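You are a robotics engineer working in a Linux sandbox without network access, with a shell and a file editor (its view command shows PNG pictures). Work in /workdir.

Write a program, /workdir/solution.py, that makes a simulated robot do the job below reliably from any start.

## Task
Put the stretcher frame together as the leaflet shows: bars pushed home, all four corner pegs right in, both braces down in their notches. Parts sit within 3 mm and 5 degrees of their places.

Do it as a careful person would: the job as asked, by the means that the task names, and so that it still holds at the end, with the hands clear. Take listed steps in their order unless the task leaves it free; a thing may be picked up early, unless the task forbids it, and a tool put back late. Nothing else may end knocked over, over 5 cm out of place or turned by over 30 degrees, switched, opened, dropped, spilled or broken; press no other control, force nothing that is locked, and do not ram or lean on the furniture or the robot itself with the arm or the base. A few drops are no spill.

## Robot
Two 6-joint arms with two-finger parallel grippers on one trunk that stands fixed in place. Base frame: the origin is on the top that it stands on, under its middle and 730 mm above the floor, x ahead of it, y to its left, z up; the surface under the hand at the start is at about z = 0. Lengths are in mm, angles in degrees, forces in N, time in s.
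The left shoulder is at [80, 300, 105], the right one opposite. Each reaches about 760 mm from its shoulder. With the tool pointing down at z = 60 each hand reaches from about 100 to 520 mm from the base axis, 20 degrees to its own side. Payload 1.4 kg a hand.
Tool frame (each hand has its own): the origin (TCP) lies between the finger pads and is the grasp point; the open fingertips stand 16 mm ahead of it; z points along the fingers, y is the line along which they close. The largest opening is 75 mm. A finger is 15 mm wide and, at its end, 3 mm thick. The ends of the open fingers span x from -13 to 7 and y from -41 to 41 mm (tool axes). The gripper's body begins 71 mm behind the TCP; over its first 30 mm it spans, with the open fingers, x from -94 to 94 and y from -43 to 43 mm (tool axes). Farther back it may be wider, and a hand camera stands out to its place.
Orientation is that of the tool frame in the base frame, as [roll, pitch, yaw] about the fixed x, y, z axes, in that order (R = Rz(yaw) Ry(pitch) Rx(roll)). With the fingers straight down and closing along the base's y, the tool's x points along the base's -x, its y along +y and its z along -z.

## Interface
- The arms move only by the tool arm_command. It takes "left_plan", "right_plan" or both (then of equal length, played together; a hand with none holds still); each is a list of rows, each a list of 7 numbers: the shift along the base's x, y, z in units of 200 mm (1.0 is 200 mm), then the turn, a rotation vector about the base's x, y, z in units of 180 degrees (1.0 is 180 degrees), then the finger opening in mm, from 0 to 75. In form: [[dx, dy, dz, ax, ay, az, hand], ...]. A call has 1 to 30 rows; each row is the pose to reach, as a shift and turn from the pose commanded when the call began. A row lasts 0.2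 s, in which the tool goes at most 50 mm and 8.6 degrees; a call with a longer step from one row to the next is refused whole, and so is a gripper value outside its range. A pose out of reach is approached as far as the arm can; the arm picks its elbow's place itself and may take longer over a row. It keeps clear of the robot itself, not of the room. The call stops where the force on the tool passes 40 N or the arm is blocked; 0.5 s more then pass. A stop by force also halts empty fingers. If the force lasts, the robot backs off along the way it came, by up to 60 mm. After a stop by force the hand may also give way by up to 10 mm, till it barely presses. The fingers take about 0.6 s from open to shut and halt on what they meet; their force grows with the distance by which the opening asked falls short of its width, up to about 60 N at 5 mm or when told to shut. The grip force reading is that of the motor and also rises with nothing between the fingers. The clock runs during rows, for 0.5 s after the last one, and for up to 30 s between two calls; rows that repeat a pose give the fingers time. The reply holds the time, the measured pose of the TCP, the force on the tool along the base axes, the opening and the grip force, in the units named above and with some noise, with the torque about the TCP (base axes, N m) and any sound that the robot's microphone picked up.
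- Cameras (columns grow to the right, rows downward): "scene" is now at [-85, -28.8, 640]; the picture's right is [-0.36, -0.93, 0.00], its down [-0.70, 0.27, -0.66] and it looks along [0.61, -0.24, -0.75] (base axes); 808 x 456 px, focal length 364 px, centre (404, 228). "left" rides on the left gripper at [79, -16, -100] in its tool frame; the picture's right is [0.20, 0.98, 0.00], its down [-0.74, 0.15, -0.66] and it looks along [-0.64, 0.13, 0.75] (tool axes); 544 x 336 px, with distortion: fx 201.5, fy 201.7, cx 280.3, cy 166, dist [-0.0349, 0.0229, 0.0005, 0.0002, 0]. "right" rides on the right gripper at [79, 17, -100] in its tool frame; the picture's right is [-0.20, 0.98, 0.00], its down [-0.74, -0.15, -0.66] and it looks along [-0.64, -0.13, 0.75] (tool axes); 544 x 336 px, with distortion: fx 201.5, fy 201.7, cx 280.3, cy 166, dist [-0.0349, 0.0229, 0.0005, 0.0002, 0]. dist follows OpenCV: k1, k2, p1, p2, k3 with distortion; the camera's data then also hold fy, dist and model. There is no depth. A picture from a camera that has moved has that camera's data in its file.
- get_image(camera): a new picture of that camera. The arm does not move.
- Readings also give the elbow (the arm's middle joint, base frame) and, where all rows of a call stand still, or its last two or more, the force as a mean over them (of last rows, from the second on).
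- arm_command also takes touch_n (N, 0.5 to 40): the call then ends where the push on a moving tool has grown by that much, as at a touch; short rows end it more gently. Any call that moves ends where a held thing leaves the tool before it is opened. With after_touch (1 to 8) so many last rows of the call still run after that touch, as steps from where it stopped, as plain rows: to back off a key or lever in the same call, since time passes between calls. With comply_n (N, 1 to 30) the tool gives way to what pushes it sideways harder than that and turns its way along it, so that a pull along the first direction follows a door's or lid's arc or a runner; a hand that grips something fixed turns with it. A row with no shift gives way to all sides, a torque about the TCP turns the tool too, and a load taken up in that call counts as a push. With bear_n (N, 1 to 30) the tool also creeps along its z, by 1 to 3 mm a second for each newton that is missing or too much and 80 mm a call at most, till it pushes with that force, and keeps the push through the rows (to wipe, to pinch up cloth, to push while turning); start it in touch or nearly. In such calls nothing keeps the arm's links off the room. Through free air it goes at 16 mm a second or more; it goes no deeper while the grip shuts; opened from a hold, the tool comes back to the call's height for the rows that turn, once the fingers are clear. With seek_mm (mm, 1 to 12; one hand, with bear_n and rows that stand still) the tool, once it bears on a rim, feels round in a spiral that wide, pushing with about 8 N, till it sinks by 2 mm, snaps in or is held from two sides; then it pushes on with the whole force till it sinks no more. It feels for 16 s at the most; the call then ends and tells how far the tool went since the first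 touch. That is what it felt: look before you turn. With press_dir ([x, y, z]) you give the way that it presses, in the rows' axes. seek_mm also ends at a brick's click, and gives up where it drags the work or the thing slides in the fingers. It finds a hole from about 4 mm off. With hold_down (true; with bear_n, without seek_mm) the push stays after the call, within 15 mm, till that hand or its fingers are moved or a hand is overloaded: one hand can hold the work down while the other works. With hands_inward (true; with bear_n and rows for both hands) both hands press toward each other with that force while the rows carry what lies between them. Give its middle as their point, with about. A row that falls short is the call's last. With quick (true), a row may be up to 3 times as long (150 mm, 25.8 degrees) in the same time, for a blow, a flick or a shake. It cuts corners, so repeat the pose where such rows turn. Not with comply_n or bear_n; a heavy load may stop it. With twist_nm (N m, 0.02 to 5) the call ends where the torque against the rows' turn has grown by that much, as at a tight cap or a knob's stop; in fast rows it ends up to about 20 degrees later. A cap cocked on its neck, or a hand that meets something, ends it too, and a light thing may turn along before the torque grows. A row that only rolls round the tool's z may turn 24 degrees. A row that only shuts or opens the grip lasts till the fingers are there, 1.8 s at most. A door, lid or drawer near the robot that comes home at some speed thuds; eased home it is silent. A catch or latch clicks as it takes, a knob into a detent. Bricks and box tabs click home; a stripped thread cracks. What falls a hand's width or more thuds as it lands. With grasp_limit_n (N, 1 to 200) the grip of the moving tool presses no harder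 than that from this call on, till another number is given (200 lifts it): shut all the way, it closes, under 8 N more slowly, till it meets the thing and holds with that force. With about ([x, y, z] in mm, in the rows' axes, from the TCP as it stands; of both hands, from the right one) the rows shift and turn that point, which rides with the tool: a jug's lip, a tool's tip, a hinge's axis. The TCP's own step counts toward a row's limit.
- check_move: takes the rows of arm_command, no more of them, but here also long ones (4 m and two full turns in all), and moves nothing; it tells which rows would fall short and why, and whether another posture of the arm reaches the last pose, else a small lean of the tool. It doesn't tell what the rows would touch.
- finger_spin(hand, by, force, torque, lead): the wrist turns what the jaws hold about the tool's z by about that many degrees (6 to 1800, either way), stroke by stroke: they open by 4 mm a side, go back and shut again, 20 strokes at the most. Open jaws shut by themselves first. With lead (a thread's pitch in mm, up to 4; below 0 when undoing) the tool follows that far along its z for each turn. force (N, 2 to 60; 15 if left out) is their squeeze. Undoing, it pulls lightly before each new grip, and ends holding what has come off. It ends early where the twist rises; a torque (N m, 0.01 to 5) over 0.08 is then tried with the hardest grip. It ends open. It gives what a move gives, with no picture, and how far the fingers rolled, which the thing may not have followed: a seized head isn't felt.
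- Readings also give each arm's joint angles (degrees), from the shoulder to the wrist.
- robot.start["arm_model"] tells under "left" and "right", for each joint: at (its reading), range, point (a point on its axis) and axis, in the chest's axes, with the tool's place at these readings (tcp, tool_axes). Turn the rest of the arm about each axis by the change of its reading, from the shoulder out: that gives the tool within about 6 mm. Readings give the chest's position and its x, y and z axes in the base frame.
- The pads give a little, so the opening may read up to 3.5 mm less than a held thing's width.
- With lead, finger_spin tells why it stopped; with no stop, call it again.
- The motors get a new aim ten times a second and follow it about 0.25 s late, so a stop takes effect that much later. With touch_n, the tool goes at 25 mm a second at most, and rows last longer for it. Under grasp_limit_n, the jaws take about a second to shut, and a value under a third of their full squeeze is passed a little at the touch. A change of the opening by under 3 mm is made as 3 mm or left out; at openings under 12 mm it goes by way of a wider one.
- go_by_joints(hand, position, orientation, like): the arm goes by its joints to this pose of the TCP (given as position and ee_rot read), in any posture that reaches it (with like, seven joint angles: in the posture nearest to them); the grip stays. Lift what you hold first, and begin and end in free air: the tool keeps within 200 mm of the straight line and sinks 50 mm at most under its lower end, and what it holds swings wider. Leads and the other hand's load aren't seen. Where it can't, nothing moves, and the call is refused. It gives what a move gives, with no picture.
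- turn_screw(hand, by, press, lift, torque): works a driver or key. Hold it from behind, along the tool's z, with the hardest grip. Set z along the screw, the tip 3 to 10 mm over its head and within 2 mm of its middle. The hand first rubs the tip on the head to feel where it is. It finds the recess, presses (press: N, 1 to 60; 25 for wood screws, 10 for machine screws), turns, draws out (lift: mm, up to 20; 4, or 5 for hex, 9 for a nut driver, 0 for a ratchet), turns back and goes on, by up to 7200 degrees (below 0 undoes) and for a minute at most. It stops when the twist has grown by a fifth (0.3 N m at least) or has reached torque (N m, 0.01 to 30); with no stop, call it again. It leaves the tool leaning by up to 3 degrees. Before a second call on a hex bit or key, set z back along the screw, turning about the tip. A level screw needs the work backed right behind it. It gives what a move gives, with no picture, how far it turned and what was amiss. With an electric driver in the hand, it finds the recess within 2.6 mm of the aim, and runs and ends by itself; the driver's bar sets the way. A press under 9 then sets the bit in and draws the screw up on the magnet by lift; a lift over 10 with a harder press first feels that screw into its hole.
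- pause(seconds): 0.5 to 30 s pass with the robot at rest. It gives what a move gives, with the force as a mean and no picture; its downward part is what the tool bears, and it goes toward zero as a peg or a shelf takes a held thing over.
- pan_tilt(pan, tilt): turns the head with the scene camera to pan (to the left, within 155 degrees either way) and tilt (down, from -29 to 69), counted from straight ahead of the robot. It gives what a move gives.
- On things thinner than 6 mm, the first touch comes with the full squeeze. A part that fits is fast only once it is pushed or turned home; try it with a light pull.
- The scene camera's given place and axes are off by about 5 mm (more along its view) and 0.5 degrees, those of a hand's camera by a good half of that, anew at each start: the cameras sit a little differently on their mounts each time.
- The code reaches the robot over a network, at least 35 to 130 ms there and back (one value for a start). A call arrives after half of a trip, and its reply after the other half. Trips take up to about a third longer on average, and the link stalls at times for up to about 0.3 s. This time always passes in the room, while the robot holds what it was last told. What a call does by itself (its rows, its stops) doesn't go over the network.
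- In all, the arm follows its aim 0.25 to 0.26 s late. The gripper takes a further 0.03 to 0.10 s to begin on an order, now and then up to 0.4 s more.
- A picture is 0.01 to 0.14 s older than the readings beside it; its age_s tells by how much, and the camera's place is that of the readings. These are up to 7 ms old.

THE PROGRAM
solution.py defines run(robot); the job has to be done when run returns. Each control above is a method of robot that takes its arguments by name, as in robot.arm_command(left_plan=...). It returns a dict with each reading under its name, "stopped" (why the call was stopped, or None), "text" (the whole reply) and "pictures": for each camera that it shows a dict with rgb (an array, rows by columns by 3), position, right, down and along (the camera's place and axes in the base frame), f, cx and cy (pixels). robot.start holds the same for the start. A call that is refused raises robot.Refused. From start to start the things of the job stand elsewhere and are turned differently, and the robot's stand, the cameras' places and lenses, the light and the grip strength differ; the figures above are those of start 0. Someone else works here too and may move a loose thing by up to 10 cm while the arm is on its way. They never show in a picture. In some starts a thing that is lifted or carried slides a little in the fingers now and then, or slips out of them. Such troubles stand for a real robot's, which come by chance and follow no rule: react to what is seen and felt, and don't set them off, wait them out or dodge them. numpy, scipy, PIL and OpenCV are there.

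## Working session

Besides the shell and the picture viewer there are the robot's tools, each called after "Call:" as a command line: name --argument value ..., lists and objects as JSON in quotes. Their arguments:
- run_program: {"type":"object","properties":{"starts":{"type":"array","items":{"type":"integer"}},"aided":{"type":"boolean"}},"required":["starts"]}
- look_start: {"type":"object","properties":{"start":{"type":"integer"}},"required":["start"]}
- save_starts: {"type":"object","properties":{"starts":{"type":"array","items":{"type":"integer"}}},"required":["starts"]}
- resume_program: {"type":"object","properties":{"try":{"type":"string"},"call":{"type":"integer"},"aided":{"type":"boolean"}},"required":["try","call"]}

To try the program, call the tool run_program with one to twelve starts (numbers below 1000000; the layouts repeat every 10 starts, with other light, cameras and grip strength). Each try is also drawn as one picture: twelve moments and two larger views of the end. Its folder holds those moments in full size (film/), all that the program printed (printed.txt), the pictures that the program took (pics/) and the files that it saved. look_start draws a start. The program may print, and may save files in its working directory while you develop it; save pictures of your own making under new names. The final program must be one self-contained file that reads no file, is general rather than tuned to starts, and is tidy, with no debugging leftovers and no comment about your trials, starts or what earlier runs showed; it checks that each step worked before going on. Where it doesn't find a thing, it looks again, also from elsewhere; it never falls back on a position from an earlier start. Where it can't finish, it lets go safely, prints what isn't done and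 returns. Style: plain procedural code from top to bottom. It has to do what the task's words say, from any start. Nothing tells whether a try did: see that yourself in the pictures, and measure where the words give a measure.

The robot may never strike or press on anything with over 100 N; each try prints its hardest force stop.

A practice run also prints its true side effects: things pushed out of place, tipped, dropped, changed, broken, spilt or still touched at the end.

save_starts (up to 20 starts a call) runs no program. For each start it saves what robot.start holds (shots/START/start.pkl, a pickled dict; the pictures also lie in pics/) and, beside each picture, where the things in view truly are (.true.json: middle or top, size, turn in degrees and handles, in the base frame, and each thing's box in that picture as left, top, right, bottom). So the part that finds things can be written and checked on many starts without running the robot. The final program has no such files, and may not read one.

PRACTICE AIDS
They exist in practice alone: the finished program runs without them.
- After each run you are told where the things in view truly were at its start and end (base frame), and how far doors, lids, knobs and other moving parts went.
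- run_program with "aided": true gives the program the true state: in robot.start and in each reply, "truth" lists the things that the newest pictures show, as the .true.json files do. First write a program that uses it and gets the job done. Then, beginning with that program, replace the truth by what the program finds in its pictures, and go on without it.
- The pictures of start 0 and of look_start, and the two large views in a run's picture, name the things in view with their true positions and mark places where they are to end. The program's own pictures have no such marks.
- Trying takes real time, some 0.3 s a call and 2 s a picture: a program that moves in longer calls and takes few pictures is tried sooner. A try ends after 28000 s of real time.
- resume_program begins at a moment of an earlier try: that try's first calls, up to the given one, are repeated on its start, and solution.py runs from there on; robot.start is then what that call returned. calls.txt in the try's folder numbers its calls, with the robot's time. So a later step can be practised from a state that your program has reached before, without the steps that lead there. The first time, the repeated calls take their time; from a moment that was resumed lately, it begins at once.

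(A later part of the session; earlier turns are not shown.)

```bash
cd /workdir; cat src/50_look.py src/60_hand.py
```

```text
# ---------------------------------------------------------------- keeping track of the parts

def spread_about(frame, spread, part):
    """A spread that is given in a frame's axes and about its origin, in the base's axes and about the part's origin."""
    change = np.kron(np.eye(2), frame[:3, :3])
    change[:3, 3:] = np.radians(np.cross(frame[:3, :3].T, part.pose[:3, 3] - frame[:3, 3])).T
    return change @ spread @ change.T


def leaning(part):
    """How unsure the height and lean are of a part that lies on others."""
    return spread_about(part.pose, spread_of(0, 0, 3, 3, 1.5, 0), part) * (part.pose[2, 3] > BOARD_TOP + 1)


def unsettle(parts, mm, degrees):
    for part in parts:
        part.spread = part.spread + lying(mm, degrees)


def lay_flat(part, height=BOARD_TOP):
    part.pose, part.spread = flat_pose(*part.pose[:2, 3], height, yaw_of(part.pose)), lying(1.5, .7)


def expect_parts(work, tool):
    """Sets where each part should be by now, and how unsure that is."""
    arm = work.arm
    for part in work.parts[1:]:
        if part.held:
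            part.pose, part.spread = tool @ arm.in_hand, spread_about(tool, arm.play, part)
        elif part.seat:
            host, where = part.seat
            part.pose, part.spread, part.lost = host.pose @ where, spread_of(1, 1, .1, .3, .3, .01), host.lost
        else:
            unsettle([part], .15, .06)


def hand_view(arm, picture, tool):
    view = make_view(picture, tool @ arm.mount)
    hide_gripper(view, arm.mount, arm.opening)
    return view


def room_to_move(part, tool):
    """How a part may have moved unnoticed: in the fingers, up or down in its hole, or over the board."""
    if part.held:
        slip = spread_of(2.5, .3, 2.5, .5, 8, .5) if part.kind == "peg" else spread_of(5, .3, 4, .5, 5, .5)
        return spread_about(tool, slip, part)
    return spread_of(0, 0, 6, 2, 2, 0) if part.seat else lying(7, 15 if part.kind == "peg" else 3) + leaning(part)


def look(work, *needed):
    """Fits the parts to a new picture of the hand's camera, and so learns where the hand truly is.

    Parts that don't match are first given more room to have moved, and then left out."""
    arm = work.arm
    picture, tool = arm.robot.get_image(camera=arm.hand)["pictures"][arm.hand], true_pose(arm)
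    expect_parts(work, tool)
    parts = [part for part in work.parts if not part.lost]
    before = [(part, part.pose, part.spread) for part in parts]
    doubt, seen, astray = 2 * error_spread(arm) + spread_of(2, 2, 1.5, .6, .6, .6), tool, []
    best_share = dict.fromkeys(parts, 0)
    for attempt in range(4):
        for part, where, spread in before:
            part.pose, part.spread = seen @ arm.in_hand if part.held else where, spread
        for part in astray:
            best_share[part] = max(best_share[part], part.share)
            if attempt == 2:
                part.spread = part.spread + room_to_move(part, seen)
            if attempt == 3:
                plainly_gone = part.seen > 60 and best_share[part] < .45 - .15 * min(part.false_alarms, 2)
                part.lost = not part.held and (part in needed or plainly_gone)
        view = hand_view(arm, picture, seen)
        spread = fit(view, [part for part in parts if not part.lost], doubt, seen[:3, 3], ignored=astray if attempt == 3 else ())
        seen = view.camera @ inverse(arm.mount)
        DEBUG(work, view, parts, gap(seen, tool), picture)
        doubtful = [part for part in astray if attempt == 2 and (part.kind == "peg" or not part.held and part not in needed)]
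        enough = lambda part: .8 if part in doubtful else .6 - .15 * min(part.false_alarms, 3)
        astray = [part for part in parts[1:] if part.seen > 15 and part.share < enough(part) and (not part.seat or part in needed)]
        if not astray:
            break
    if sum(part.seen * part.share for part in parts if not part.held and not part.lost) < 40:
        raise Trouble("the hand's camera shows too little of what should be there")
    learn_error(arm, seen, spread)
    if arm.load:
        arm.in_hand = inverse(seen) @ arm.load.pose
    for part in needed:
        if part.lost:
            if part.seat and not part.seat[0].lost:
                part.seat = None
            raise Trouble(f"the {part.kind} isn't where it was")


def post(work, bearing, reach=330):
    """The tool high over the board at this bearing from the arm's foot, pointing down as nearly as the wrist allows."""
    R = turn(Z, bearing)
    place = work.arm.points[0] * (1, 1, 0) + R @ (reach, 0, 135)
    poses = [pose(place, R @ turn(Y, -tilt) @ DOWN) for tilt in range(0, 22, 3)]
    return next((T for T in poses if reach_to(work.arm, T) > 3), poses[-1])


def survey(work, attempt):
    """Pictures of the head's camera with the arm to one side and then to the other, so that one shows what the other hides.

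    Later attempts turn the head, put the arm elsewhere and use the hand's camera too.
    Gives the pictures and the parts whose places are known."""
    arm, views = work.arm, []
    if attempt:
        x, y, _ = work.board.pose[:3, 3]
        arm.robot.pan_tilt(pan=float(np.degrees(np.arctan2(y, x + 85)) + 12 * (-1) ** attempt), tilt=50.)
    for bearing in sorted([(-42, 42), (-42, 0, 42), (-55, -15, 30), (-30, 15, 55)][attempt % 4], reverse=bool(arm.q[0] > 0)):
        glide(arm, post(work, bearing), 30)
        views.append(scene_view(arm.robot, work.arms))
        if arm.learned and not arm.load:
            views.append(hand_view(arm, arm.robot.get_image(camera=arm.hand)["pictures"][arm.hand], true_pose(arm)))
    known = [part for part in work.parts if not part.lost and not part.held]
    for view in views:
        fit(view, [replace(part) for part in known], spread_of(5, 5, 6, .5, .5, .5), view.camera[:3, 3])
    return views, known


def tally(views, known, parts, wide=False):
    """Fits the parts to each of the views; gives for each by how many its matched edge points pass 60 in 100."""
    scores = np.zeros(len(parts))
    for view in views:
        fit(view, [replace(part) for part in known] + parts, spread_of(.5, .5, .5, .05, .05, .05), view.camera[:3, 3], wide)
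        scores += [part.seen * (part.share - .6) for part in parts]
        for part in parts:
            part.spread = part.spread + lying(1.5, .5) + leaning(part) / 3
    return scores


def find_parts(work, kinds, attempt):
    """Searches the board for parts of these kinds; gives those that were found."""
    views, known = survey(work, attempt)
    found = [Part(kind, where, lying(4, 1.5)) for kind, where in search(views, known, kinds)]
    return [replace(part, spread=lying(2.5, .8)) for part, score in zip(found, tally(views, known, found)) if score > 3]


def ways_to_lie(kind, where, known):
    """A part at this place: flat on the board, and, near other parts, also on them or leaning against them."""
    flat = Part(kind, flat_pose(*where[:2, 3], BOARD_TOP, yaw_of(where)), lying(8, 3))
    if kind == "holder" or not any(overlap(flat, other, 25) for other in known[1:]):
        return [flat]
    rest = at_rest(kind, where, known)
    poses = [rest] + [lifted(flat.pose, rest[2, 3] - BOARD_TOP + 4) @ pose(rotation=turn(X, roll)) for roll in (-15, 15)]
    return [flat] + [Part(kind, T, spread_about(T, spread_of(12, 12, 5, 8, 2, 5), flat)) for T in poses]


def find_lost(work):
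    """Searches for the parts that weren't where they should be, about their last places and all over the board."""
    lost = lambda: [part for part in work.parts if part.lost and part.kind != "peg"]
    for attempt in range(1, 5):
        if not lost():
            return
        rise(work)
        views, known = survey(work, attempt)
        sightings = search(views, known, [part.kind for part in lost()])
        for kind, last in [(part.kind, part.pose) for part in lost()]:
            places = [last] + [T for k, T in sightings if k == kind]
            guesses = [guess for where in places for guess in ways_to_lie(kind, where, known)]
            for guess in guesses:
                tally(views, known, [guess], True)
            scores = [tally(views, known, [guess])[0] for guess in guesses]
            if max(scores) > 10:
                found = guesses[np.argmax(scores)]
                if found.pose[2, 3] < BOARD_TOP + 2.5:
                    lay_flat(found)
                alike = [part for part in lost() if part.kind == kind]
                part = min(alike, key=lambda part: norm(part.pose[:3, 3] - found.pose[:3, 3]))
                part.false_alarms += norm(off_from(found, part.pose)[:3, 3]) < 3
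                DEBUG_NOTE("found", NAME(work, part), xyy(part.pose), "->", xyy(found.pose), found.pose[2, 3].round(1), np.array(scores))
                part.pose, part.spread, part.lost = found.pose, lying(2.5, .8) + leaning(found), False
                known.append(part)
    if lost():
        raise Trouble(f"the {lost()[0].kind} is nowhere to be seen")


# ---------------------------------------------------------------- taking, setting down and pushing

ROUGH, FINE = (1.5, 1.5, 1.2, 1, 1, 1), (.7, .7, .7, .5, .5, .3)
CLEAR = BOARD_TOP + 48  # what is this high passes over everything
GRASP_ROOM, FINGER_ROOM = 11, 8  # how far each finger stands off a part that it is to take, and off one that it has let go
NEAREST = 185  # nearer to the arm's foot, the hand would meet the robot
HALF_TURN = pose(rotation=turn(Z, 180))
ELBOW_BENDS = (48, 36, 0)  # the straighter the elbow, the less finely the arm moves


def grasp_pose(along, tilt, tips):
    """The tool on a part, its camera toward the part's -x, leaning by `tilt`, the fingertips `tips` over the part's underside."""
    R = turn(Y, -tilt) @ DOWN
    tip = FINGER[3:5] @ R.T
    return pose((along - tip[:, 0].mean(), 0, tips - tip[:, 2].min()), R)


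def bearing_of(arm, place):
    return np.degrees(np.arctan2(*(place - arm.points[0])[1::-1]))


def reach_to(arm, *poses, bend=0):
    """The least leeway that the joints have in these true poses, with the elbow bent by so much at least."""
    least = np.inf
    for T in poses:
        q = joints_for_true(arm, T)
        least = min(least, leeway(arm, q) if q is None or q[2] > bend else -1)
        if least < 0:
            break
    return least


def can_carry(arm, pick, place, lift, bend):
    """Whether the tool reaches both poses and can cross from one to the other, `lift` higher, in a straight line."""
    over = lifted(pick, lift), lifted(place, lift)
    if reach_to(arm, pick, place, bend=bend) < 1.5 or reach_to(arm, *over) < 1.5:
        return False
    return straight_path(arm, joints_for_true(arm, over[0]), forward(arm, joints_for_true(arm, over[1]))[0], 60) is not None


def high_over(arm, tool):
    """The tool's pose lifted till it and its load pass over everything, or as far as the arm can."""
    points = place_of(tool, FINGER[3:5])
    if arm.load:
        points = np.vstack([points, place_of(tool @ arm.in_hand, SHAPES[arm.load.kind].edges[:, :3])])
    lifts = np.linspace(max(CLEAR - points[:, 2].min(), 0), 0, 17)
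    return lifted(tool, next((mm for mm in lifts if reach_to(arm, lifted(tool, mm)) > 1), 0))


def rise(work):
    here = true_pose(work.arm)
    high = high_over(work.arm, here)
    if high[2, 3] > here[2, 3] + 4:
        glide(work.arm, high, 4 if work.arm.load else 8)


def travel(work, goal, opening=None):
    """Rises, crosses over everything and stops over the goal."""
    rise(work)
    if opening is not None:
        work.arm.grip = float(opening)
    glide(work.arm, high_over(work.arm, goal), 25)


def look_from(work, place):
    """Brings the open hand to where its camera shows this place between the fingers."""
    arm = work.arm
    for tilt in range(0, 46, 5):
        tool = flat_pose(*place, bearing_of(arm, place)) @ grasp_pose(-25, tilt, 45)
        if reach_to(arm, tool) > 3:
            break
    rise(work)
    arm.grip = 75.
    glide(arm, tool, 25)


def servo(work, aim, needed, slack, point=(0, 0, 0)):
    """Brings the tool to the pose that `aim` gives for the parts as last seen; looks and corrects till it is within the slack.

    A hand that catches on something is lifted off it, lined up there, and then kept a little higher."""
    arm, higher = work.arm, 0
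    goal = lambda: lifted(aim(), higher)
    for attempt in range(7):
        if norm(gap(goal(), true_pose(arm))[:3]) > 3:
            glide(arm, goal(), 6)
        if not trim(arm, goal(), slack, point):
            DEBUG_NOTE("caught", gap(goal(), true_pose(arm)), arm.aim - arm.q)
            relax(arm)
            glide(arm, lifted(true_pose(arm), 3), 3, False)
            trim(arm, lifted(aim(), gap(true_pose(arm), aim())[2]), slack, point)
            higher = min(higher + 1.2, 2.4)
        look(work, *needed)
        miss = gap(goal() @ pose(point), true_pose(arm) @ pose(point)) / slack
        if max(norm(miss[:3]), norm(miss[3:])) < 1.3 or attempt > 2 and norm(miss[:3] * slack[:3]) < 3:
            return
    raise Trouble("the hand doesn't get to where it should")


def approach(work, aim, needed, opening, over, slack):
    """Brings the hand down to the pose that `aim` gives, with a stop `over` mm above it, watching the needed parts on the way."""
    travel(work, aim(), opening)
    look(work, *needed)
    servo(work, lambda: lifted(aim(), over), needed, ROUGH)
    glide(work.arm, lifted(aim(), over / 2), 5)
    look(work, *needed)
    servo(work, aim, needed, slack)


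def width_of(part, grasp):
    return np.ptp(place_of(inverse(grasp), SHAPES[part.kind].edges[:, :3])[:, 1])


def pick_up(work, part, grasp, room=GRASP_ROOM):
    arm, width, height = work.arm, width_of(part, grasp), SIZES[part.kind][2]
    needed = [part.seat[0], part] if part.seat else [part]
    approach(work, lambda: part.pose @ grasp, needed, width + 2 * room, height + 3, FINE if part.kind == "peg" else ROUGH)
    in_hand = inverse(true_pose(arm)) @ part.pose
    in_hand[1, 3] = inverse(grasp)[1, 3]  # the fingers centre what they shut on
    set_grip(arm, 0)
    if abs(arm.opening + 1.5 - width) > 4:
        grasped = arm.opening
        set_grip(arm, width + 2 * room)
        part.lost = True
        raise Trouble(f"the fingers shut to {grasped} mm, not on the {part.kind}")
    arm.load, part.held, part.seat, arm.in_hand = part, True, None, in_hand
    arm.play = spread_of(.3, .5, .3, .5, 1, .1) if part.kind == "peg" else spread_of(.4, .6, .1, .03, .3, .5)
    look(work)


def sink(work, mm):
    """Lowers the hand slowly and straight from where it is."""
    glide(work.arm, lifted(true_pose(work.arm), -mm), 1.5, False)


def ease(arm, poses):
    """Takes the tool through these true poses, one a row, in touch with the work."""
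    path = [arm.q]
    for T in poses:
        path.append(joints_for_true(arm, T, path[-1]))
        if path[-1] is None:
            raise Trouble("the arm is at the end of its reach")
    follow(arm, path[1:], False)


def wriggle(arm, goal, pivot, twist):
    """Takes the tool slowly to a true pose, twisting about the upright through a point of it."""
    begin, poses, rows = true_pose(arm), [], 24
    for k in range(1, rows + 1):
        centre, fade = nudged(begin, gap(goal, begin) * min(1, 1.4 * k / rows)), min(1, k / 2, (rows - k) / 3)
        poses.append(nudged(centre, np.r_[0, 0, 0, fade * twist * np.sin(k * np.pi / 6) * Z], place_of(centre, pivot)))
    ease(arm, poses)


def work_in(arm, goal, pivot, twist):
    """Twists what the hand holds down into its seat, in strokes so short that it never presses hard; gives how high it stays."""
    above, stalls = lambda: true_pose(arm)[2, 3] - goal[2, 3], 0
    while stalls < 2 and (before := above()) > .3:
        wriggle(arm, lifted(goal, max(before - 5, -1.5) - 5 * stalls * (before < 7)), pivot, twist)
        stalls = 0 if before - above() > .8 else stalls + 1
        DEBUG_STROKE(above(), arm.force)
    return above()


def let_go(work):
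    """Stops pressing and opens the fingers off what they hold, which is taken to stand where it is."""
    arm, part = work.arm, work.arm.load
    relax(arm)
    part.pose = true_pose(arm) @ arm.in_hand
    arm.load, part.held = None, False
    set_grip(arm, round(arm.opening + 1.5) + 2 * FINGER_ROOM)


def overlap(part, other, margin=0):
    """Whether the parts come within the margin of each other, seen from above."""
    length, width, _ = SIZES[other.kind]
    return covers(part, ground_grid(other.pose, length / 2 - 1, width / 2 - 1, 5), margin).any()


def others_than(work, part):
    return [other for other in work.parts[1:] if other is not part and not other.lost]


def fingers_fit(work, part, start, grasp, room=GRASP_ROOM):
    """Whether the open fingers find room for this grasp on the part at `start`."""
    outline = np.linspace(FINGER[1:-1], FINGER[2:], 9).reshape(-1, 3)
    opening = width_of(part, grasp) + 2 * room + 4
    points = place_of(start @ grasp, np.vstack([finger_points(outline, side, opening) for side in (-1, 1)]))
    return (floor_under(others_than(work, part), points) < points[:, 2]).all()


def plan_carry(work, part, start, goal, best, lift):
    """A grasp on the part at `start`, near `best` along it, and the way round in which it can then go to the goal; or None."""
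    arm = work.arm
    if part.held:
        ways = [way for way in (np.eye(4), HALF_TURN) if reach_to(arm, goal @ way @ inverse(arm.in_hand)) > 0]
        return (None, max(ways, key=lambda way: (goal @ way)[:3, 0] @ start[:3, 0])) if ways else None
    end = min(SIZES[part.kind][0] / 2 - 35, 115) - 15 * (part.kind == "short bar")
    alongs = [s * a for a in np.linspace(26, end, 5) for s in (-1, 1)] + [best]
    options = sorted((abs(along - best) + 1.5 * abs(tilt) + 40 * rank, along, tilt, bend)
                     for along in alongs for tilt in range(-20, 41, 10) for rank, bend in enumerate(ELBOW_BENDS))
    for _, along, tilt, bend in options:
        for flip in (np.eye(4), HALF_TURN):
            grasp = flip @ grasp_pose(along, tilt, 2.5 if "brace" in part.kind else 4)
            for way in (flip, flip @ HALF_TURN) if fingers_fit(work, part, start, grasp) else ():
                if can_carry(arm, start @ grasp, goal @ way @ grasp, lift, bend):
                    return grasp, way
    return None


def draw_along(work, part, stroke):
    """Draws a part over the board with the fingertips on its middle; they slip, so it follows only part of the way."""
    arm, top = work.arm, floor_under([part], part.pose[None, :3, 3])[0] - part.pose[2, 3]
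    touches = [flip @ grasp_pose(0, tilt, top) for tilt in range(0, 41, 10) for flip in (np.eye(4), HALF_TURN)]
    reached = lambda tool: reach_to(arm, lifted(tool, 15), tool, pose(stroke) @ tool) > 2
    touch = next((T for T in touches if reached(part.pose @ T)), None)
    if touch is None:
        raise Trouble(f"the {part.kind} is out of reach")
    approach(work, lambda: lifted(part.pose @ touch, 2), [part], SIZES[part.kind][1] - 14, 12, ROUGH)
    sink(work, 9)
    glide(arm, pose(stroke) @ lifted(part.pose @ touch, -7), 2, False)
    part.pose = pose(stroke / 2) @ part.pose
    lay_flat(part)
    unsettle([part], 6, 2)
    rise(work)
    look(work, part)


def way_out(work, part, fits):
    """The shortest shift that takes a part clear of the others to a pose that `fits`, with as much room again beyond it."""
    for shift in sorted(ground_grid(flat_pose(0, 0, 0, yaw_of(part.pose)), 45, 30, 15).reshape(-1, 3), key=norm)[1:]:
        poses = [pose(share * shift) @ part.pose for share in (1, 2)]
        if not any(overlap(replace(part, pose=T), other) for T in poses for other in others_than(work, part)) and fits(poses[0]):
            return shift
    raise Trouble(f"the hand can't get at the {part.kind}")


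def take(work, part, goal, best, lift):
    """Takes the part, unless it is in the hand; gives the way round in which it is to go to the goal."""
    plan_from = lambda start: plan_carry(work, part, start, goal, best, lift)
    for strokes in range(5):
        if plan := plan_from(part.pose):
            if not part.held:
                pick_up(work, part, plan[0])
            return plan[1]
        if not part.held and strokes < 4:
            draw_along(work, part, 2 * way_out(work, part, plan_from))
    raise Trouble(f"the hand can't take the {part.kind} to its place")


def bring(work, aim, needed):
    """Lifts the part in the hand and carries it over the pose that `aim` gives."""
    rise(work)
    look(work)
    travel(work, aim(0))
    look(work, *needed)


def lower(work, goal, needed):
    """Brings the part in the hand down to the pose that `goal` gives, and lets go of it."""
    arm, part = work.arm, work.arm.load
    aim = lambda mm: lifted(goal(), mm) @ inverse(arm.in_hand)
    bring(work, aim, needed)
    servo(work, lambda: aim(24), needed, ROUGH)
    servo(work, lambda: aim(3), needed, FINE, arm.in_hand[:3, 3])
    sink(work, part.pose[2, 3] - goal()[2, 3] + .5)
    let_go(work)


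def push_pose(tilt, tips, face):
    """The tool with the fingers' fronts against the plane x = 0, of a face this high, to push toward -x."""
    tool = grasp_pose(0, tilt, tips)
    front = place_of(tool, np.linspace(FINGER[2], FINGER[1], 60))
    return pose((-front[front[:, 2] <= face, 0].min(), 0, 0)) @ tool


def push(work, part, contact, distance, opening=70, tips=4, room=5):
    """Slides a part by so far with the fingers' fronts; `contact` gives the pose on its face whose -x is the way to go."""
    arm = work.arm
    for _, tilt, bend in sorted((tilt + 7 * rank, tilt, bend) for tilt in range(0, 41, 5) for rank, bend in enumerate(ELBOW_BENDS)):
        tool = push_pose(tilt, tips, BAR_TOP)
        aim = lambda mm: contact() @ pose((-mm, 0, 0)) @ tool
        if reach_to(arm, lifted(aim(-room), BAR_TOP + 12 - tips), aim(-room), aim(distance), bend=bend) > 1.5:
            break
    else:
        raise Trouble(f"the hand can't get behind the {part.kind}")
    approach(work, lambda: aim(-room), [part], opening, BAR_TOP + 3 - tips, (.8, .8, 1, .7, .7, .2))
    end, back, way = aim(distance), aim(distance - room), -contact()[:3, 0]
    glide(arm, end, 2.5, False)
    glide(arm, back, 3, False)
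    part.pose = pose(max(distance - 2, 0) * way) @ part.pose
    rise(work)
```

```bash
cd /workdir; sed -n 1,300p src/70_job.py
```

```text
# ---------------------------------------------------------------- the frame as it stands
# The frame's axes are those of the first long bar: x along it, y toward the second one.

PEG_SOCKETS = (-75, -25, 25, 75)
TENON = 36  # how far a bar slides to get home


def home_of(work, part):
    return work.first.pose @ part.home


def off_from(part, goal):
    """The part's pose in the goal's frame; it is the same end for end, so the nearer way round is taken."""
    if part.pose[:3, 0] @ goal[:3, 0] < 0:
        part.pose = part.pose @ HALF_TURN
    return inverse(goal) @ part.pose


def off_home(work, part):
    return off_from(part, home_of(work, part))


def at_home(work, part, slack):
    """Whether the part is in its place to within the slack along each of the frame's axes."""
    off = part.home @ off_home(work, part) - part.home
    return not part.lost and not part.held and (np.abs(off[:3, 3]) < slack).all() and np.abs(off[:3, :3]).max() < np.radians(3)


def mouth_of(part, x):
    return place_of(part.pose, (x, 0, SIZES[part.kind][2]))


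def peg_in(work, part, x):
    """The peg that stands in this hole of the part, or None."""
    return next((peg for peg in work.pegs if peg.seat and peg.seat[0] is part and peg.seat[1][0, 3] == x), None)


def pegged(work, bar, side):
    """Whether the corner of this long and this short bar has its peg right in."""
    peg = peg_in(work, bar, side.home[0, 3])
    return peg is not None and peg.seat[1][2, 3] == BAR_TOP


def joined(work, bar):
    slack = (12 if bar is work.second else 8, 4, 2.5)
    return any(bar in corner and pegged(work, *corner) for corner in work.corners) or at_home(work, bar, slack)


def holes_of(bar, side):
    """The places of a corner's hole in the long bar and of that in the short bar's tenon, both at the height of the bars' top."""
    return mouth_of(bar, side.home[0, 3]), mouth_of(side, bar.home[1, 3] - SHORT_HOLE)


def joint_gap(work, bar, side):
    """How far the tenon is out of the slot sideways, and how far its shoulder stands off."""
    top, tenon = holes_of(bar, side)
    return (tenon - top) @ work.first.pose[:3, :2] * np.sign((side.home[0, 3], SHORT_HOLE - bar.home[1, 3]))


def look_over(work, *needed):
    """Looks at the frame from two places above it."""
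    for x in sorted((-50, 50), key=lambda x: norm(place_of(work.first.pose, (x, 0, 0)) - work.arm.read[:3, 3])):
        rise(work)
        work.arm.grip = 12.
        glide(work.arm, work.first.pose @ flat_pose(x, 45, 105, 90) @ pose(rotation=DOWN), 25)
        look(work, work.first, *needed)
    DEBUG_FRAME(work)


def look_along(work, *needed):
    """Looks along the line of the short bars' notches, between the open fingers."""
    arm = work.arm
    rise(work)
    arm.grip = 75.
    posts = [work.first.pose @ flat_pose(0, SHORT_HOLE, 95, yaw) @ pose((-80, -arm.mount[1, 3], 0), DOWN) for yaw in (0, 180)]
    glide(arm, max(posts, key=lambda post: reach_to(arm, post)), 25)
    look(work, *needed)
    DEBUG_FRAME(work)


# ---------------------------------------------------------------- the bars

def hangs_on(work, part, other):
    """Whether a bar is joined, at least part of the way, to one that comes before it."""
    pair = (other, part) in work.corners[:2] or (part, other) in work.corners[2:]
    on_board = not any(bar.held or bar.lost or bar.pose[2, 3] > BOARD_TOP + 3 for bar in (part, other))
    return pair and on_board and overlap(part, other)


def carry(work, part, goal, needed, best=-26):
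    """Takes a bar or brace to the pose on the board that `goal` gives; joints are drawn apart before it is lifted."""
    for other in work.bars:
        if hangs_on(work, other, part):
            put_aside(work, other)
    tenons_in = any(hangs_on(work, part, other) for other in work.bars)
    way = take(work, part, goal(), best, 30)
    if tenons_in:
        glide(work.arm, pose((TENON + 4) * work.first.pose[:3, 1]) @ true_pose(work.arm), 3, False)
    lower(work, lambda: goal() @ way, needed)
    lay_flat(part)
    rise(work)
    look(work, *needed, part)


def put_aside(work, part):
    """Lays a bar or brace across the board beside the frame, where there is room."""
    spots = [work.board.pose @ flat_pose(s * x, 0, BOARD_TOP, 90) for x in range(220, 411, 10) for s in (-1, 1)]
    others = others_than(work, part)
    for margin in (30, 20, 8):
        for spot in sorted(spots, key=lambda spot: norm(spot[:3, 3] - part.pose[:3, 3])):
            free = not any(overlap(replace(part, pose=spot), other, margin) for other in others)
            if free and plan_carry(work, part, part.pose, spot, -26, 30):
                return carry(work, part, lambda: spot, [])
    raise Trouble(f"there is no room to put the {part.kind} aside")


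def make_room(work, part, *places):
    """Puts aside what lies loose where the part has to go."""
    for other in work.bars + work.braces:
        if other is not part and not joined(work, other) and any(overlap(replace(part, pose=place), other, 20) for place in places):
            if part.held:
                put_aside(work, part)
            put_aside(work, other)


def first_bar_spot(work):
    """Along the board's near edge, near enough for the arm to reach the second long bar's place."""
    foot = place_of(inverse(work.board.pose), work.arm.points[0])
    return work.board.pose @ flat_pose(0, np.clip(foot[1] - 215, 125, 154), BOARD_TOP, 180)


def first_bar_laid(work):
    off = off_from(work.first, first_bar_spot(work))
    in_place = abs(off[0, 3]) < 25 and abs(off[1, 3]) < 12 and abs(off[2, 3]) < 2 and abs(yaw_of(off)) < 5
    return not work.first.held and (in_place or any(hangs_on(work, side, work.first) for side in work.sides))


def lay_first_bar(work):
    make_room(work, work.first, first_bar_spot(work))
    carry(work, work.first, lambda: first_bar_spot(work), [])


def push_side(work, bar, along, way, distance, opening):
    """Pushes a short bar toward the frame's middle (way 1) or away from it (-1)."""
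    side = -way * np.sign(bar.home[0, 3])
    square = lambda: pose(place_of(bar.pose, (along, side * BAR_HALF, 0)), home_of(work, bar)[:3, :3] @ turn(Z, side * 90))
    push(work, bar, square, distance, opening)
    unsettle(work.bars + work.braces, 1.5, .7)


def fit_short_bar(work, bar):
    """Lays the bar before its slot and slides it home by its notch; its far end is left a little wide, for the second long bar."""
    side = -np.sign(bar.home[0, 3])
    before_slot = lambda: home_of(work, bar) @ flat_pose(TENON + 6, side * 1.8, 0, side * .3)
    make_room(work, bar, home_of(work, bar), before_slot())
    for _ in range(6):
        off = off_home(work, bar)
        near, far = side * place_of(off, [(-SHORT_HOLE, 0, 0), (SHORT_HOLE, 0, 0)])[:, 1]
        lined_up = -.8 < near < 6 and abs(far - near) < 6 and -2 < off[0, 3] < TENON + 20 and abs(off[2, 3]) < 2
        if bar.held or not lined_up:
            carry(work, bar, before_slot, [work.first], -68)
            continue
        if off[0, 3] > 1.5:
            square = lambda: pose(place_of(bar.pose, (-NOTCH_HALF, 0, 0)), home_of(work, bar)[:3, :3] @ turn(Z, side * .3))
            push(work, bar, square, off[0, 3] + 2, 20, NOTCH_FLOOR + 3, 2.8)
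            unsettle([work.first, bar], 1.5, .6)
        elif far < .5:
            push_side(work, bar, 55, -1, 3 - far, 20)
        elif near + far > 5:
            push_side(work, bar, -30 if near > far else 30, 1, (near + far) / 2 - 1, 40)
        else:
            return
        look_over(work, bar)
    raise Trouble("a short bar doesn't go home in the first long bar")


def push_second_bar(work, distance):
    bar = work.second
    square = lambda: pose(place_of(bar.pose, (0, BAR_HALF, 0)), work.first.pose[:3, :3] @ turn(Z, 90))
    push(work, bar, square, distance)
    unsettle(work.bars + work.braces, 1.5, .5)


def fit_second_bar(work):
    """Lays the bar before both tenons and slides it onto them."""
    bar = work.second
    middle = lambda: np.mean([place_of(inverse(work.first.pose) @ side.pose, (SHORT_HOLE, 0, 0))[0] for side in work.sides])
    before_tenons = lambda: home_of(work, bar) @ pose((middle(), TENON + 5, 0))
    make_room(work, bar, home_of(work, bar), before_tenons())
    for _ in range(7):
        off, wide = off_home(work, bar), [joint_gap(work, bar, side)[0] for side in work.sides]
        lined_up = abs(off[0, 3] - middle()) < 4 and abs(yaw_of(off)) < 3 and -3 < off[1, 3] < TENON + 20 and abs(off[2, 3]) < 2
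        DEBUG_NOTE("second", xyy(off), "wide", np.array(wide))
        if bar.held or not lined_up:
            carry(work, bar, before_tenons, work.sides)
            continue
        if off[1, 3] < 2:
            return
        if min(wide) < -1.2 and off[1, 3] > TENON - 6:
            push_side(work, work.sides[np.argmin(wide)], 55, -1, 2 - min(wide), 20)
        else:
            push_second_bar(work, off[1, 3] + 4)
        look_over(work, bar)
    raise Trouble("the second long bar doesn't go home")


def true_up(work, most_skew=1.2):
    """Pushes the bars together where a joint gapes, and the frame square."""
    look_over(work)
    for _ in range(5):
        wide, drawn = np.reshape([joint_gap(work, *corner) for corner in work.corners], (2, 2, 2)).T
        skew = off_home(work, work.second)[0, 3]
        DEBUG_NOTE("gaps", wide.ravel(), drawn.ravel(), round(skew, 1))
        if wide.max() > 1.2:
            near, far = wide[wide.max(1).argmax()]
            push_side(work, work.sides[wide.max(1).argmax()], np.clip(20 * (far - near), -30, 30), 1, max(near, far) + 2.5, 60)
        elif abs(skew) > most_skew:
            push_side(work, work.sides[int(skew > 0)], 58, 1, .8 * abs(skew) + 3, 20)
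        elif drawn.max() > 1.2 or drawn.sum(1).max() > 1.5:
            push_second_bar(work, drawn.sum(1).max() + 4)
        else:
            return
        look_over(work)


# ---------------------------------------------------------------- the pegs

def upright(arm, place):
    """The tool's pose that holds the peg in it upright at this place, the hand facing away from the arm's foot."""
    tool = inverse(arm.in_hand)
    return flat_pose(*place, bearing_of(arm, place) - np.degrees(np.arctan2(-tool[0, 1], tool[1, 1]))) @ tool


def take_peg(work, peg, hole):
    arm = work.arm
    for bend in ELBOW_BENDS:
        for tilt in range(15, 47, 3):
            at = lambda place: flat_pose(*place, bearing_of(arm, place)) @ grasp_pose(2, tilt, 2)
            if can_carry(arm, at(peg.pose[:3, 3]), at(hole), 36, bend):
                DEBUG_NOTE("peg tilt", tilt, bend)
                return pick_up(work, peg, inverse(peg.pose) @ at(peg.pose[:3, 3]))
    raise Trouble("a peg is out of reach")


def seat_peg(peg, part, x, proud):
    peg.seat = (part, pose((x, 0, SIZES[part.kind][2] + proud * (proud > 1.5))))


def proudness(arm, peg, part, x):
    """How far the peg's head stands off the part, by where the line of sight through it passes the hole's axis."""
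    eye, head = place_of(inverse(part.pose), [(true_pose(arm) @ arm.mount)[:3, 3], place_of(peg.pose, HEAD_TOP / 2 * Z)])
    ray = head - eye
    return eye[2] + ray[2] * ((x, 0) - eye[:2]) @ ray[:2] / norm(ray[:2]) ** 2 - SIZES[part.kind][2] - HEAD_TOP / 2


def spot_peg(work, peg, part, x, guesses):
    """Tells whether the peg shows in this hole of the part, about as proud as one of the guesses."""
    last = peg.pose
    for proud in guesses:
        seat_peg(peg, part, x, proud)
        with suppress(Trouble):
            look(work, peg)
            DEBUG_NOTE("proud", round(proudness(work.arm, peg, part, x), 1), peg.seen)
            seat_peg(peg, part, x, proudness(work.arm, peg, part, x))
            return True
    peg.pose, peg.seat, peg.lost = last, None, True
    return False


def stand_peg(work, part, x, aside=lambda: 0):
    """Twists the peg in the hand into a hole of the part; `aside` gives how far the hole's depth lies off its mouth."""
    arm, peg = work.arm, work.arm.load
    mouth = lambda: mouth_of(part, x)
    outward = turn(Z, bearing_of(arm, mouth()))[:, 0]
    aim = lambda mm, beyond=0: upright(arm, mouth() + mm * Z + beyond * outward - PEG_TIP)
    tip = lambda: place_of(true_pose(arm) @ arm.in_hand, PEG_TIP) - mouth()
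    entered = lambda: norm(tip()[:2]) < 9 and tip()[2] < -4.5
    bring(work, aim, [part])
    for beyond in (0, 0, 3.5, -3.5, 7, -7):  # the camera judges distance least well
        if not entered():
            glide(arm, aim(5, beyond), 4)
            look(work, part)
            servo(work, lambda: aim(2.5, beyond), [part], (.6, .6, 1.2, 2, 2, 3), place_of(arm.in_hand, PEG_TIP))
            DEBUG_NOTE("hover", tip())
            sink(work, tip()[2] + 4.5)
            DEBUG_STROKE(tip()[2] + 19.3, arm.force)
        proud = work_in(arm, upright(arm, mouth() + aside() / 2), place_of(arm.in_hand, PEG_TIP), 9)
        DEBUG_NOTE("peg")
        if proud > 8:
            look(work, part)
        if entered():
            break
    else:
        raise Trouble("a peg doesn't find its hole")
    let_go(work)
    seat_peg(peg, part, x, proud)
    unsettle(work.bars, 1, .4)
    rise(work)
```

```bash
cd /workdir; sed -n 300,530p src/70_job.py; cat src/80_run.py
```

```text
    rise(work)
    if not spot_peg(work, peg, part, x, (proud, 0, 10)):
        raise Trouble("a peg doesn't stand in its hole")


def fit_peg(work, bar, side):
    true_up(work, 3)
    spare = [peg for peg in work.pegs if peg.seat and peg.seat[0] is work.holder]
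    peg = peg_in(work, bar, side.home[0, 3]) or min(spare, key=lambda peg: norm(peg.pose[:3, 3] - work.arm.points[0]), default=None)
    if peg is None:
        raise Trouble("a peg is nowhere to be seen")
    take_peg(work, peg, holes_of(bar, side)[0])
    stand_peg(work, bar, side.home[0, 3], lambda: np.diff(holes_of(bar, side), axis=0)[0])


# ---------------------------------------------------------------- a peg that has fallen

ON_ITS_SIDE = pose((-HEAD_TOP / 2, 0, HEAD_RADIUS), turn(Y, 90))  # with its head on the origin and its tip toward -x
ON_ITS_HEAD = pose(HEAD_TOP * Z, turn(Y, 180))
SLANT = inverse(ON_ITS_SIDE) @ grasp_pose(.5, -36, 1.5)  # the grasp on a lying peg from which the hand can stand it up


def spot_fallen_peg(work, peg, head):
    """Tells whether the peg lies, or stands on its head, with its head about here."""
    arm, known = work.arm, [part for part in work.parts if not part.lost]
    look_from(work, head)
    look(work)
    view = hand_view(arm, arm.robot.get_image(camera=arm.hand)["pictures"][arm.hand], true_pose(arm))
    poses = [flat_pose(0, 0, 0, yaw) @ ON_ITS_SIDE for yaw in range(0, 360, 20)] + [ON_ITS_HEAD]
    guesses = [Part("peg", pose(head - HEAD_RADIUS * Z) @ T, lying(4, 12)) for T in poses]
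    scores = [tally([view], known, [guess], True)[0] for guess in guesses]
    DEBUG_NOTE("found spot", head, np.array(scores))
    if max(scores) > 2:
        peg.pose, peg.spread, peg.lost = guesses[np.argmax(scores)].pose, lying(2, 5), False
    return not peg.lost


def find_peg(work, peg):
    """Looks for a lost peg in the holes that should be free, and then over the board."""
    holes = [(bar, side.home[0, 3]) for bar, side in work.corners] + [(work.holder, x) for x in PEG_SOCKETS]
    for hole in sorted(holes, key=lambda hole: norm(mouth_of(*hole) - peg.pose[:3, 3])):
        if not peg_in(work, *hole):
            look_from(work, mouth_of(*hole))
            if spot_peg(work, peg, *hole, (0, 10)):
                return
    for attempt in range(1, 4):
        for head in dark_spots(*survey(work, attempt), peg.pose[:3, 3]):
            if norm((head - work.arm.points[0])[:2]) > NEAREST and spot_fallen_peg(work, peg, head):
                return


def peg_beds(work):
    """Two poses for a lying peg inside the frame, in which the hand has room to take it at a slant."""
    return [work.first.pose @ flat_pose(0, SHORT_HOLE, 0, yaw) @ pose((-40, 0, 0)) @ ON_ITS_SIDE for yaw in (0, 180)]


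def take_lying_peg(work, peg):
    """Takes it from above, across its head or end to end; close to other parts, with the fingers less wide open."""
    for room, tilt in product((GRASP_ROOM, 6, 3), range(0, 41, 10)):
        for middle, yaw in ((0, 0), (0, 180), (PEG_TIP[2] / 2, 90), (PEG_TIP[2] / 2, -90)):
            grasp = inverse(ON_ITS_SIDE) @ flat_pose(middle, 0, 0, yaw) @ grasp_pose(0, tilt, 1.5)
            reached = reach_to(work.arm, peg.pose @ grasp, lifted(peg.pose @ grasp, 25)) > 3
            bedded = max(reach_to(work.arm, bed @ grasp) for bed in peg_beds(work)) > 3
            if reached and bedded and fingers_fit(work, peg, peg.pose, grasp, room):
                return pick_up(work, peg, grasp, room)
    raise Trouble("the hand can't get at a peg that has fallen")


def regrasp_peg(work, peg):
    """Lays down the peg that lies across the fingers, and takes it again at a slant."""
    bed = max(peg_beds(work), key=lambda bed: reach_to(work.arm, bed @ inverse(work.arm.in_hand), bed @ SLANT))
    lower(work, lambda: bed, [])
    peg.spread = lying(3, 8)
    rise(work)
    look(work, peg)
    pick_up(work, peg, SLANT)


def put_peg_back(work):
    """Stands the peg that is in the hand in the holder."""
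    arm = work.arm
    if arm.in_hand[:3, 2] @ grasp_pose(0, 32, 0)[2, :3] < .87:
        regrasp_peg(work, arm.load)
    free = [x for x in PEG_SOCKETS if not peg_in(work, work.holder, x)]
    stand_peg(work, work.holder, max(free, key=lambda x: reach_to(arm, upright(arm, mouth_of(work.holder, x)), bend=36)))


def retrieve_peg(work, peg):
    """Brings a fallen peg back to the holder; one that stands on its head is tipped over first."""
    if peg.pose[2, 2] < -.8:
        shank = lambda: flat_pose(*place_of(peg.pose, -10 * Z), bearing_of(work.arm, peg.pose[:3, 3])) @ pose(3.5 * X)
        push(work, peg, shank, 20, 0)
        peg.lost = True
        find_peg(work, peg)
    if peg.lost or abs(peg.pose[2, 2]) > .8:
        raise Trouble("a peg that has fallen can't be taken as it is")
    take_lying_peg(work, peg)
    put_peg_back(work)


# ---------------------------------------------------------------- the braces
# A brace goes in rolled, so that its low edge finds the notches and then pushes them into line with it.
# Each step of the short one's strokes gives: mm along, mm toward the low side, height of the low edge, roll, and the rows it lasts.

HOVER = (0, -4, 13, 9, 0)
ENTER = [HOVER, (0, -4, 4, 9, 7), (-3, -1, 3.5, 9, 4), (3, 2, 3, 9, 5), (-3, 5, 2.5, 9, 5), (3, 6, 1.5, 8, 5), (0, 4, 1, 7, 4)]
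SEAT = [(0, 2, 1, 4, 0), (1.5, 1.5, -2, 1, 5), (-1.5, 0, -3.5, 0, 5), (0, 0, -3.5, 0, 3)]
LAP_LEAD = 7  # the long brace enters this far off lengthwise, so that its full depth pushes the short brace's lap into line


def brace_goal(work, brace):
    """Where a brace has to go: on the line between its two notches, with its lap where the other brace crosses."""
    short = brace.kind == "short brace"
    a, b = (bar.pose[:3, 3] for bar in ((work.first, work.second) if short else work.sides))
    line = flat_pose(*(a + b)[:2] / 2, BOARD_TOP + BRACE_SEAT, np.degrees(np.arctan2(b[1] - a[1], b[0] - a[0])))
    crossing = place_of(inverse(line), [part.pose[:3, 3] for part in (work.sides if short else work.braces[:1])]).mean(0)
    return line @ pose((crossing[0], 0, 0))


def brace_miss(work, brace):
    """How far each end of a brace is off its place: along, across and up."""
    ends = np.outer((-1, 1), (SIZES[brace.kind][0] / 2 - 18, 0, 0))
    return place_of(off_from(replace(brace), brace_goal(work, brace)), ends) - ends


def brace_down(work, brace):
    return not brace.held and not brace.lost and (np.abs(brace_miss(work, brace)) < (3.5, 2.2, 2.5)).all()


def check_brace(work, brace, height):
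    """Looks how a brace lies that was left about so high over its seat."""
    unsettle(work.bars + work.braces, 2, .6)
    lay_flat(brace, BOARD_TOP + BRACE_SEAT + height)
    brace.spread = spread_about(brace.pose, spread_of(1.5, 1.5, 3, 1, 1.2, .4), brace)
    look_over(work, brace)
    DEBUG_NOTE("front", brace_miss(work, brace).ravel(), 'lap', brace_miss(work, work.braces[0])[0, 0].round(2))
    if brace_miss(work, brace)[:, 2].max() < 4:
        look_along(work, brace)
        DEBUG_NOTE("side", brace_miss(work, brace).ravel(), 'lap', brace_miss(work, work.braces[0])[0, 0].round(2))
    if brace_down(work, brace):
        lay_flat(brace, BOARD_TOP + BRACE_SEAT)


def drag_frame(work, shift):
    for part in work.bars + [brace for brace in work.braces if brace_down(work, brace)]:
        part.pose = pose(shift * (1, 1, 0)) @ part.pose


def rolled(goal, side, along, across, height, roll, *_):
    """A brace's pose that is so far off its goal, and rolled about its lower edge on this side."""
    edge = pose((0, side * BRACE_HALF, 0))
    return goal @ pose((along, side * across, height)) @ edge @ pose(rotation=turn(X, -side * roll)) @ inverse(edge)


def sink_short_brace(work, brace, way, side):
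    """One try at bringing the brace in the hand down into its notches."""
    arm = work.arm
    hover = lambda mm: lifted(rolled(brace_goal(work, brace) @ way, side, *HOVER), mm) @ inverse(arm.in_hand)
    bring(work, hover, [])
    glide(arm, hover(3), 4)
    look(work)
    servo(work, lambda: hover(0), [], (1.3, 1.3, 1.5, 1, .6, .45), arm.in_hand[:3, 3])
    goal = brace_goal(work, brace) @ way
    for steps in (ENTER, SEAT):
        rows = np.vstack([np.linspace(a, b, b[-1] + 1)[1:] for a, b in zip(steps, steps[1:])])
        ease(arm, [rolled(goal, side, *row) @ inverse(arm.in_hand) for row in rows])
    drag_frame(work, (true_pose(arm) @ arm.in_hand - goal)[:3, 3])
    unsettle(work.bars, 2.5, .7)
    look(work)
    DEBUG_NOTE(brace.kind, brace_miss(work, brace).ravel(), 'frame moved', xyy(inverse(goal) @ brace_goal(work, brace) @ way))
    return brace_miss(work, brace)[:, 2].mean() < 3


def fit_short_brace(work, brace):
    arm = work.arm
    if not brace.held:
        true_up(work, 1.8)
        if overlap(work.braces[1], replace(brace, pose=home_of(work, brace))):
            put_aside(work, work.braces[1])
    way = take(work, brace, brace_goal(work, brace), -45, 40)
    hover = lambda side: rolled(brace_goal(work, brace) @ way, side, *HOVER) @ inverse(arm.in_hand)
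    for side in 2 * sorted((-1, 1), key=lambda side: reach_to(arm, hover(side), bend=40) < 2):
        if reach_to(arm, hover(side)) > 1 and sink_short_brace(work, brace, way, side):
            let_go(work)
            return check_brace(work, brace, 0)
    put_aside(work, brace)
    raise Trouble("the short brace doesn't go down")


def tip_in(work, brace, favoured):
    """Lays the long brace just beside its notches, so that one edge tips into them, and sweeps the rest in with one finger.

    It is laid to the side to which the short brace's lap is off, or else to the favoured one."""
    arm = work.arm
    way = take(work, brace, brace_goal(work, brace), -32, 40)
    lap = (inverse(brace_goal(work, brace)) @ work.braces[0].pose)[1, 3]
    aside = np.sign(lap + .3 * favoured) * (4.5 + .6 * abs(lap))
    lead = LAP_LEAD * np.sign((way @ inverse(arm.in_hand))[0, 3])
    DEBUG_NOTE("lap", round(lap, 2), "aside", round(aside, 1), "hand", round(inverse(arm.in_hand)[0, 3]))
    lower(work, lambda: brace_goal(work, brace) @ pose((lead, aside, BAR_TOP - BRACE_SEAT)) @ way, [])
    here, across = true_pose(arm), -np.sign(aside) * brace_goal(work, brace)[:3, 1]
    glide(arm, pose((FINGER_ROOM + abs(aside) + 5.5) * across - 3 * Z) @ here, 2.5, False)
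    swept = (true_pose(arm) - here)[:3, 3] @ across - FINGER_ROOM
    glide(arm, pose(FINGER_ROOM * across - 3 * Z) @ here, 3, False)
    brace.pose = pose(swept * across) @ brace.pose
    drag_frame(work, max(swept - abs(aside), 0) * across)
    check_brace(work, brace, LAP_FLOOR)


def slide_onto_lap(work, brace):
    """Pushes the long brace's jutting end in, till its lap drops over the short brace."""
    along = off_from(brace, brace_goal(work, brace))[0, 3]
    end = lambda: flat_pose(*place_of(brace.pose, (np.sign(along) * SIZES[brace.kind][0] / 2, 0, 0))[:2], BOARD_TOP,
                            yaw_of(brace_goal(work, brace)) + 180 * (along < 0))
    push(work, brace, end, abs(along) + 3.5, 8, NOTCH_FLOOR + 4)
    check_brace(work, brace, 2)


def fit_long_brace(work, brace):
    if not brace.held:
        true_up(work, 1.8)
    for attempt in range(7):
        along, across, up = brace_miss(work, brace).T
        if brace_down(work, brace):
            return
        if not brace.held and 2.5 < abs(along[0]) < 16 and np.abs(across).max() < 2.5 and up.mean() < 6.5:
            slide_onto_lap(work, brace)
        else:
            tip_in(work, brace, attempt and (-1) ** attempt * attempt)


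# ---------------------------------------------------------------- the job

def sight_board(robot, arms):
    for pan in (None, -30., 0., -60., 30., 60.):
        if pan is not None:
            robot.pan_tilt(pan=pan, tilt=48.)
        board = find_board(scene_view(robot, arms))
        if board:
            board.spread = lying(0, 0)
            return board
    raise Trouble("the work board is nowhere to be seen")


def start_work(robot):
    """Finds the board and the parts, and gives each part its place in the frame."""
    arms = [new_arm(robot, hand) for hand in ("left", "right")]
    board = sight_board(robot, arms)
    arm = min(arms, key=lambda a: norm(a.points[0] - board.pose[:3, 3]))
    arm.mount = fit_mount(robot.start["pictures"][arm.hand], arm.mount, arm.opening)
    work = SimpleNamespace(arm=arm, arms=arms, board=board, parts=[board])
    take_up_aim(arm)
    missing = ["long bar", "long bar", "short bar", "short bar", "long brace", "short brace", "holder"]
    for attempt in range(6):
        for part in find_parts(work, missing, attempt):
            work.parts.append(part)
            missing.remove(part.kind)
        if not missing:
            break
    else:
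        raise Trouble(f"the {missing[0]} is nowhere to be seen")
    of_kind = lambda kind: [part for part in work.parts if part.kind == kind]
    work.first, work.second = sorted(of_kind("long bar"), key=lambda bar: norm(bar.pose[:3, 3] - first_bar_spot(work)[:3, 3]))
    work.sides = sorted(of_kind("short bar"), key=lambda bar: -place_of(inverse(board.pose), bar.pose[:3, 3])[0])
    work.bars = [work.first, *work.sides, work.second]
    work.braces, work.holder = of_kind("short brace") + of_kind("long brace"), of_kind("holder")[0]
    work.corners = [(bar, side) for bar in (work.first, work.second) for side in work.sides]
    homes = [(0, 0, 0, 0), (-LONG_HOLE, SHORT_HOLE, 0, 90), (LONG_HOLE, SHORT_HOLE, 0, 90), (0, 2 * SHORT_HOLE, 0, 0),
             (0, SHORT_HOLE, BRACE_SEAT, 90), (0, SHORT_HOLE, BRACE_SEAT, 0)]
    for part, home in zip(work.bars + work.braces, homes):
        part.home = flat_pose(*home)
    sockets = [pose((x, 0, HOLDER_TOP)) for x in PEG_SOCKETS]
    work.pegs = [Part("peg", work.holder.pose @ socket, lying(1, 0), seat=(work.holder, socket)) for socket in sockets]
    work.parts += work.pegs
    return work


def get_bearings(work):
    """Sweeps the hand's camera over the board, to learn how far the arm's readings are off."""
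    for bearing, reach in ((42, 330), (15, 270), (-15, 270), (-42, 330))[::1 if work.arm.q[0] > 0 else -1]:
        glide(work.arm, post(work, bearing, reach), 30)
        look(work)


def steps_left(work):
    """The leaflet's steps that aren't done, in order: what is amiss, what the hand may hold for it, the step and its parts."""
    steps = [] if first_bar_laid(work) else [("the first long bar isn't laid out", [work.first], lay_first_bar)]
    steps += [("a short bar isn't home", [bar], fit_short_bar, bar) for bar in work.sides if not joined(work, bar)]
    if not joined(work, work.second):
        steps.append(("the second long bar isn't home", [work.second], fit_second_bar))
    steps += [("a peg has fallen", [], retrieve_peg, peg) for peg in work.pegs if not (peg.seat or peg.lost or peg.held)]
    steps += [("a corner peg isn't in", [], fit_peg, *corner) for corner in work.corners if not pegged(work, *corner)]
    steps += [(f"the {brace.kind} isn't down", [brace], step, brace)
              for brace, step in zip(work.braces, (fit_short_brace, fit_long_brace)) if not brace_down(work, brace)]
    if not steps and not (at_home(work, work.second, 1.8) and all(at_home(work, part, 2.5) for part in work.sides + work.braces)):
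        steps.append(("the frame isn't square", [], true_up))
    return steps


def empty_hand(work):
    if work.arm.load in work.pegs:
        put_peg_back(work)
    elif work.arm.load:
        put_aside(work, work.arm.load)


def recover(work):
    """After a mishap: backs off and looks for what has gone astray."""
    rise(work)
    take_up_aim(work.arm)
    find_lost(work)
    if not work.arm.load:
        get_bearings(work)
        for peg in work.pegs:
            if peg.lost:
                find_peg(work, peg)


def assemble(work, mishaps):
    shaken = False
    for _ in range(40):
        try:
            if shaken:
                recover(work)
            elif not work.arm.learned:
                get_bearings(work)
            shaken = False
            find_lost(work)
            if not (steps := steps_left(work)):
                return
            DEBUG_STEP(work, steps[0][0])
            amiss, may_hold, step, *parts = steps[0]
            if work.arm.load not in may_hold:
                empty_hand(work)
            step(work, *parts)
            if steps[0] in steps_left(work):
                raise Trouble(amiss)
        except (Trouble, work.arm.robot.Refused) as trouble:
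            print("Trouble:", trouble)
            shaken, mishaps = True, mishaps - 1
            if mishaps < 0:
                return


def stand_back(work):
    """Leaves the hand empty and high above the board's side."""
    arm = work.arm
    for last_resort in (False, True):
        try:
            if not last_resort:
                empty_hand(work)
            elif arm.load:
                lowest = place_of(true_pose(arm) @ arm.in_hand, SHAPES[arm.load.kind].edges[:, :3])[:, 2].min()
                sink(work, lowest - BOARD_TOP - BAR_TOP)
                let_go(work)
            rise(work)
            glide(arm, post(work, -42), 25)
            return
        except (Trouble, arm.robot.Refused) as trouble:
            print("Trouble:", trouble)


def run(robot):
    try:
        work = start_work(robot)
    except (Trouble, robot.Refused) as trouble:
        print(f"Nothing is done: {trouble}.")
        return
    assemble(work, mishaps=12)
    stand_back(work)
    left = [amiss for amiss, *_ in steps_left(work)]
    print(f"Not done: {'; '.join(left)}." if left else "The frame is together.")
```

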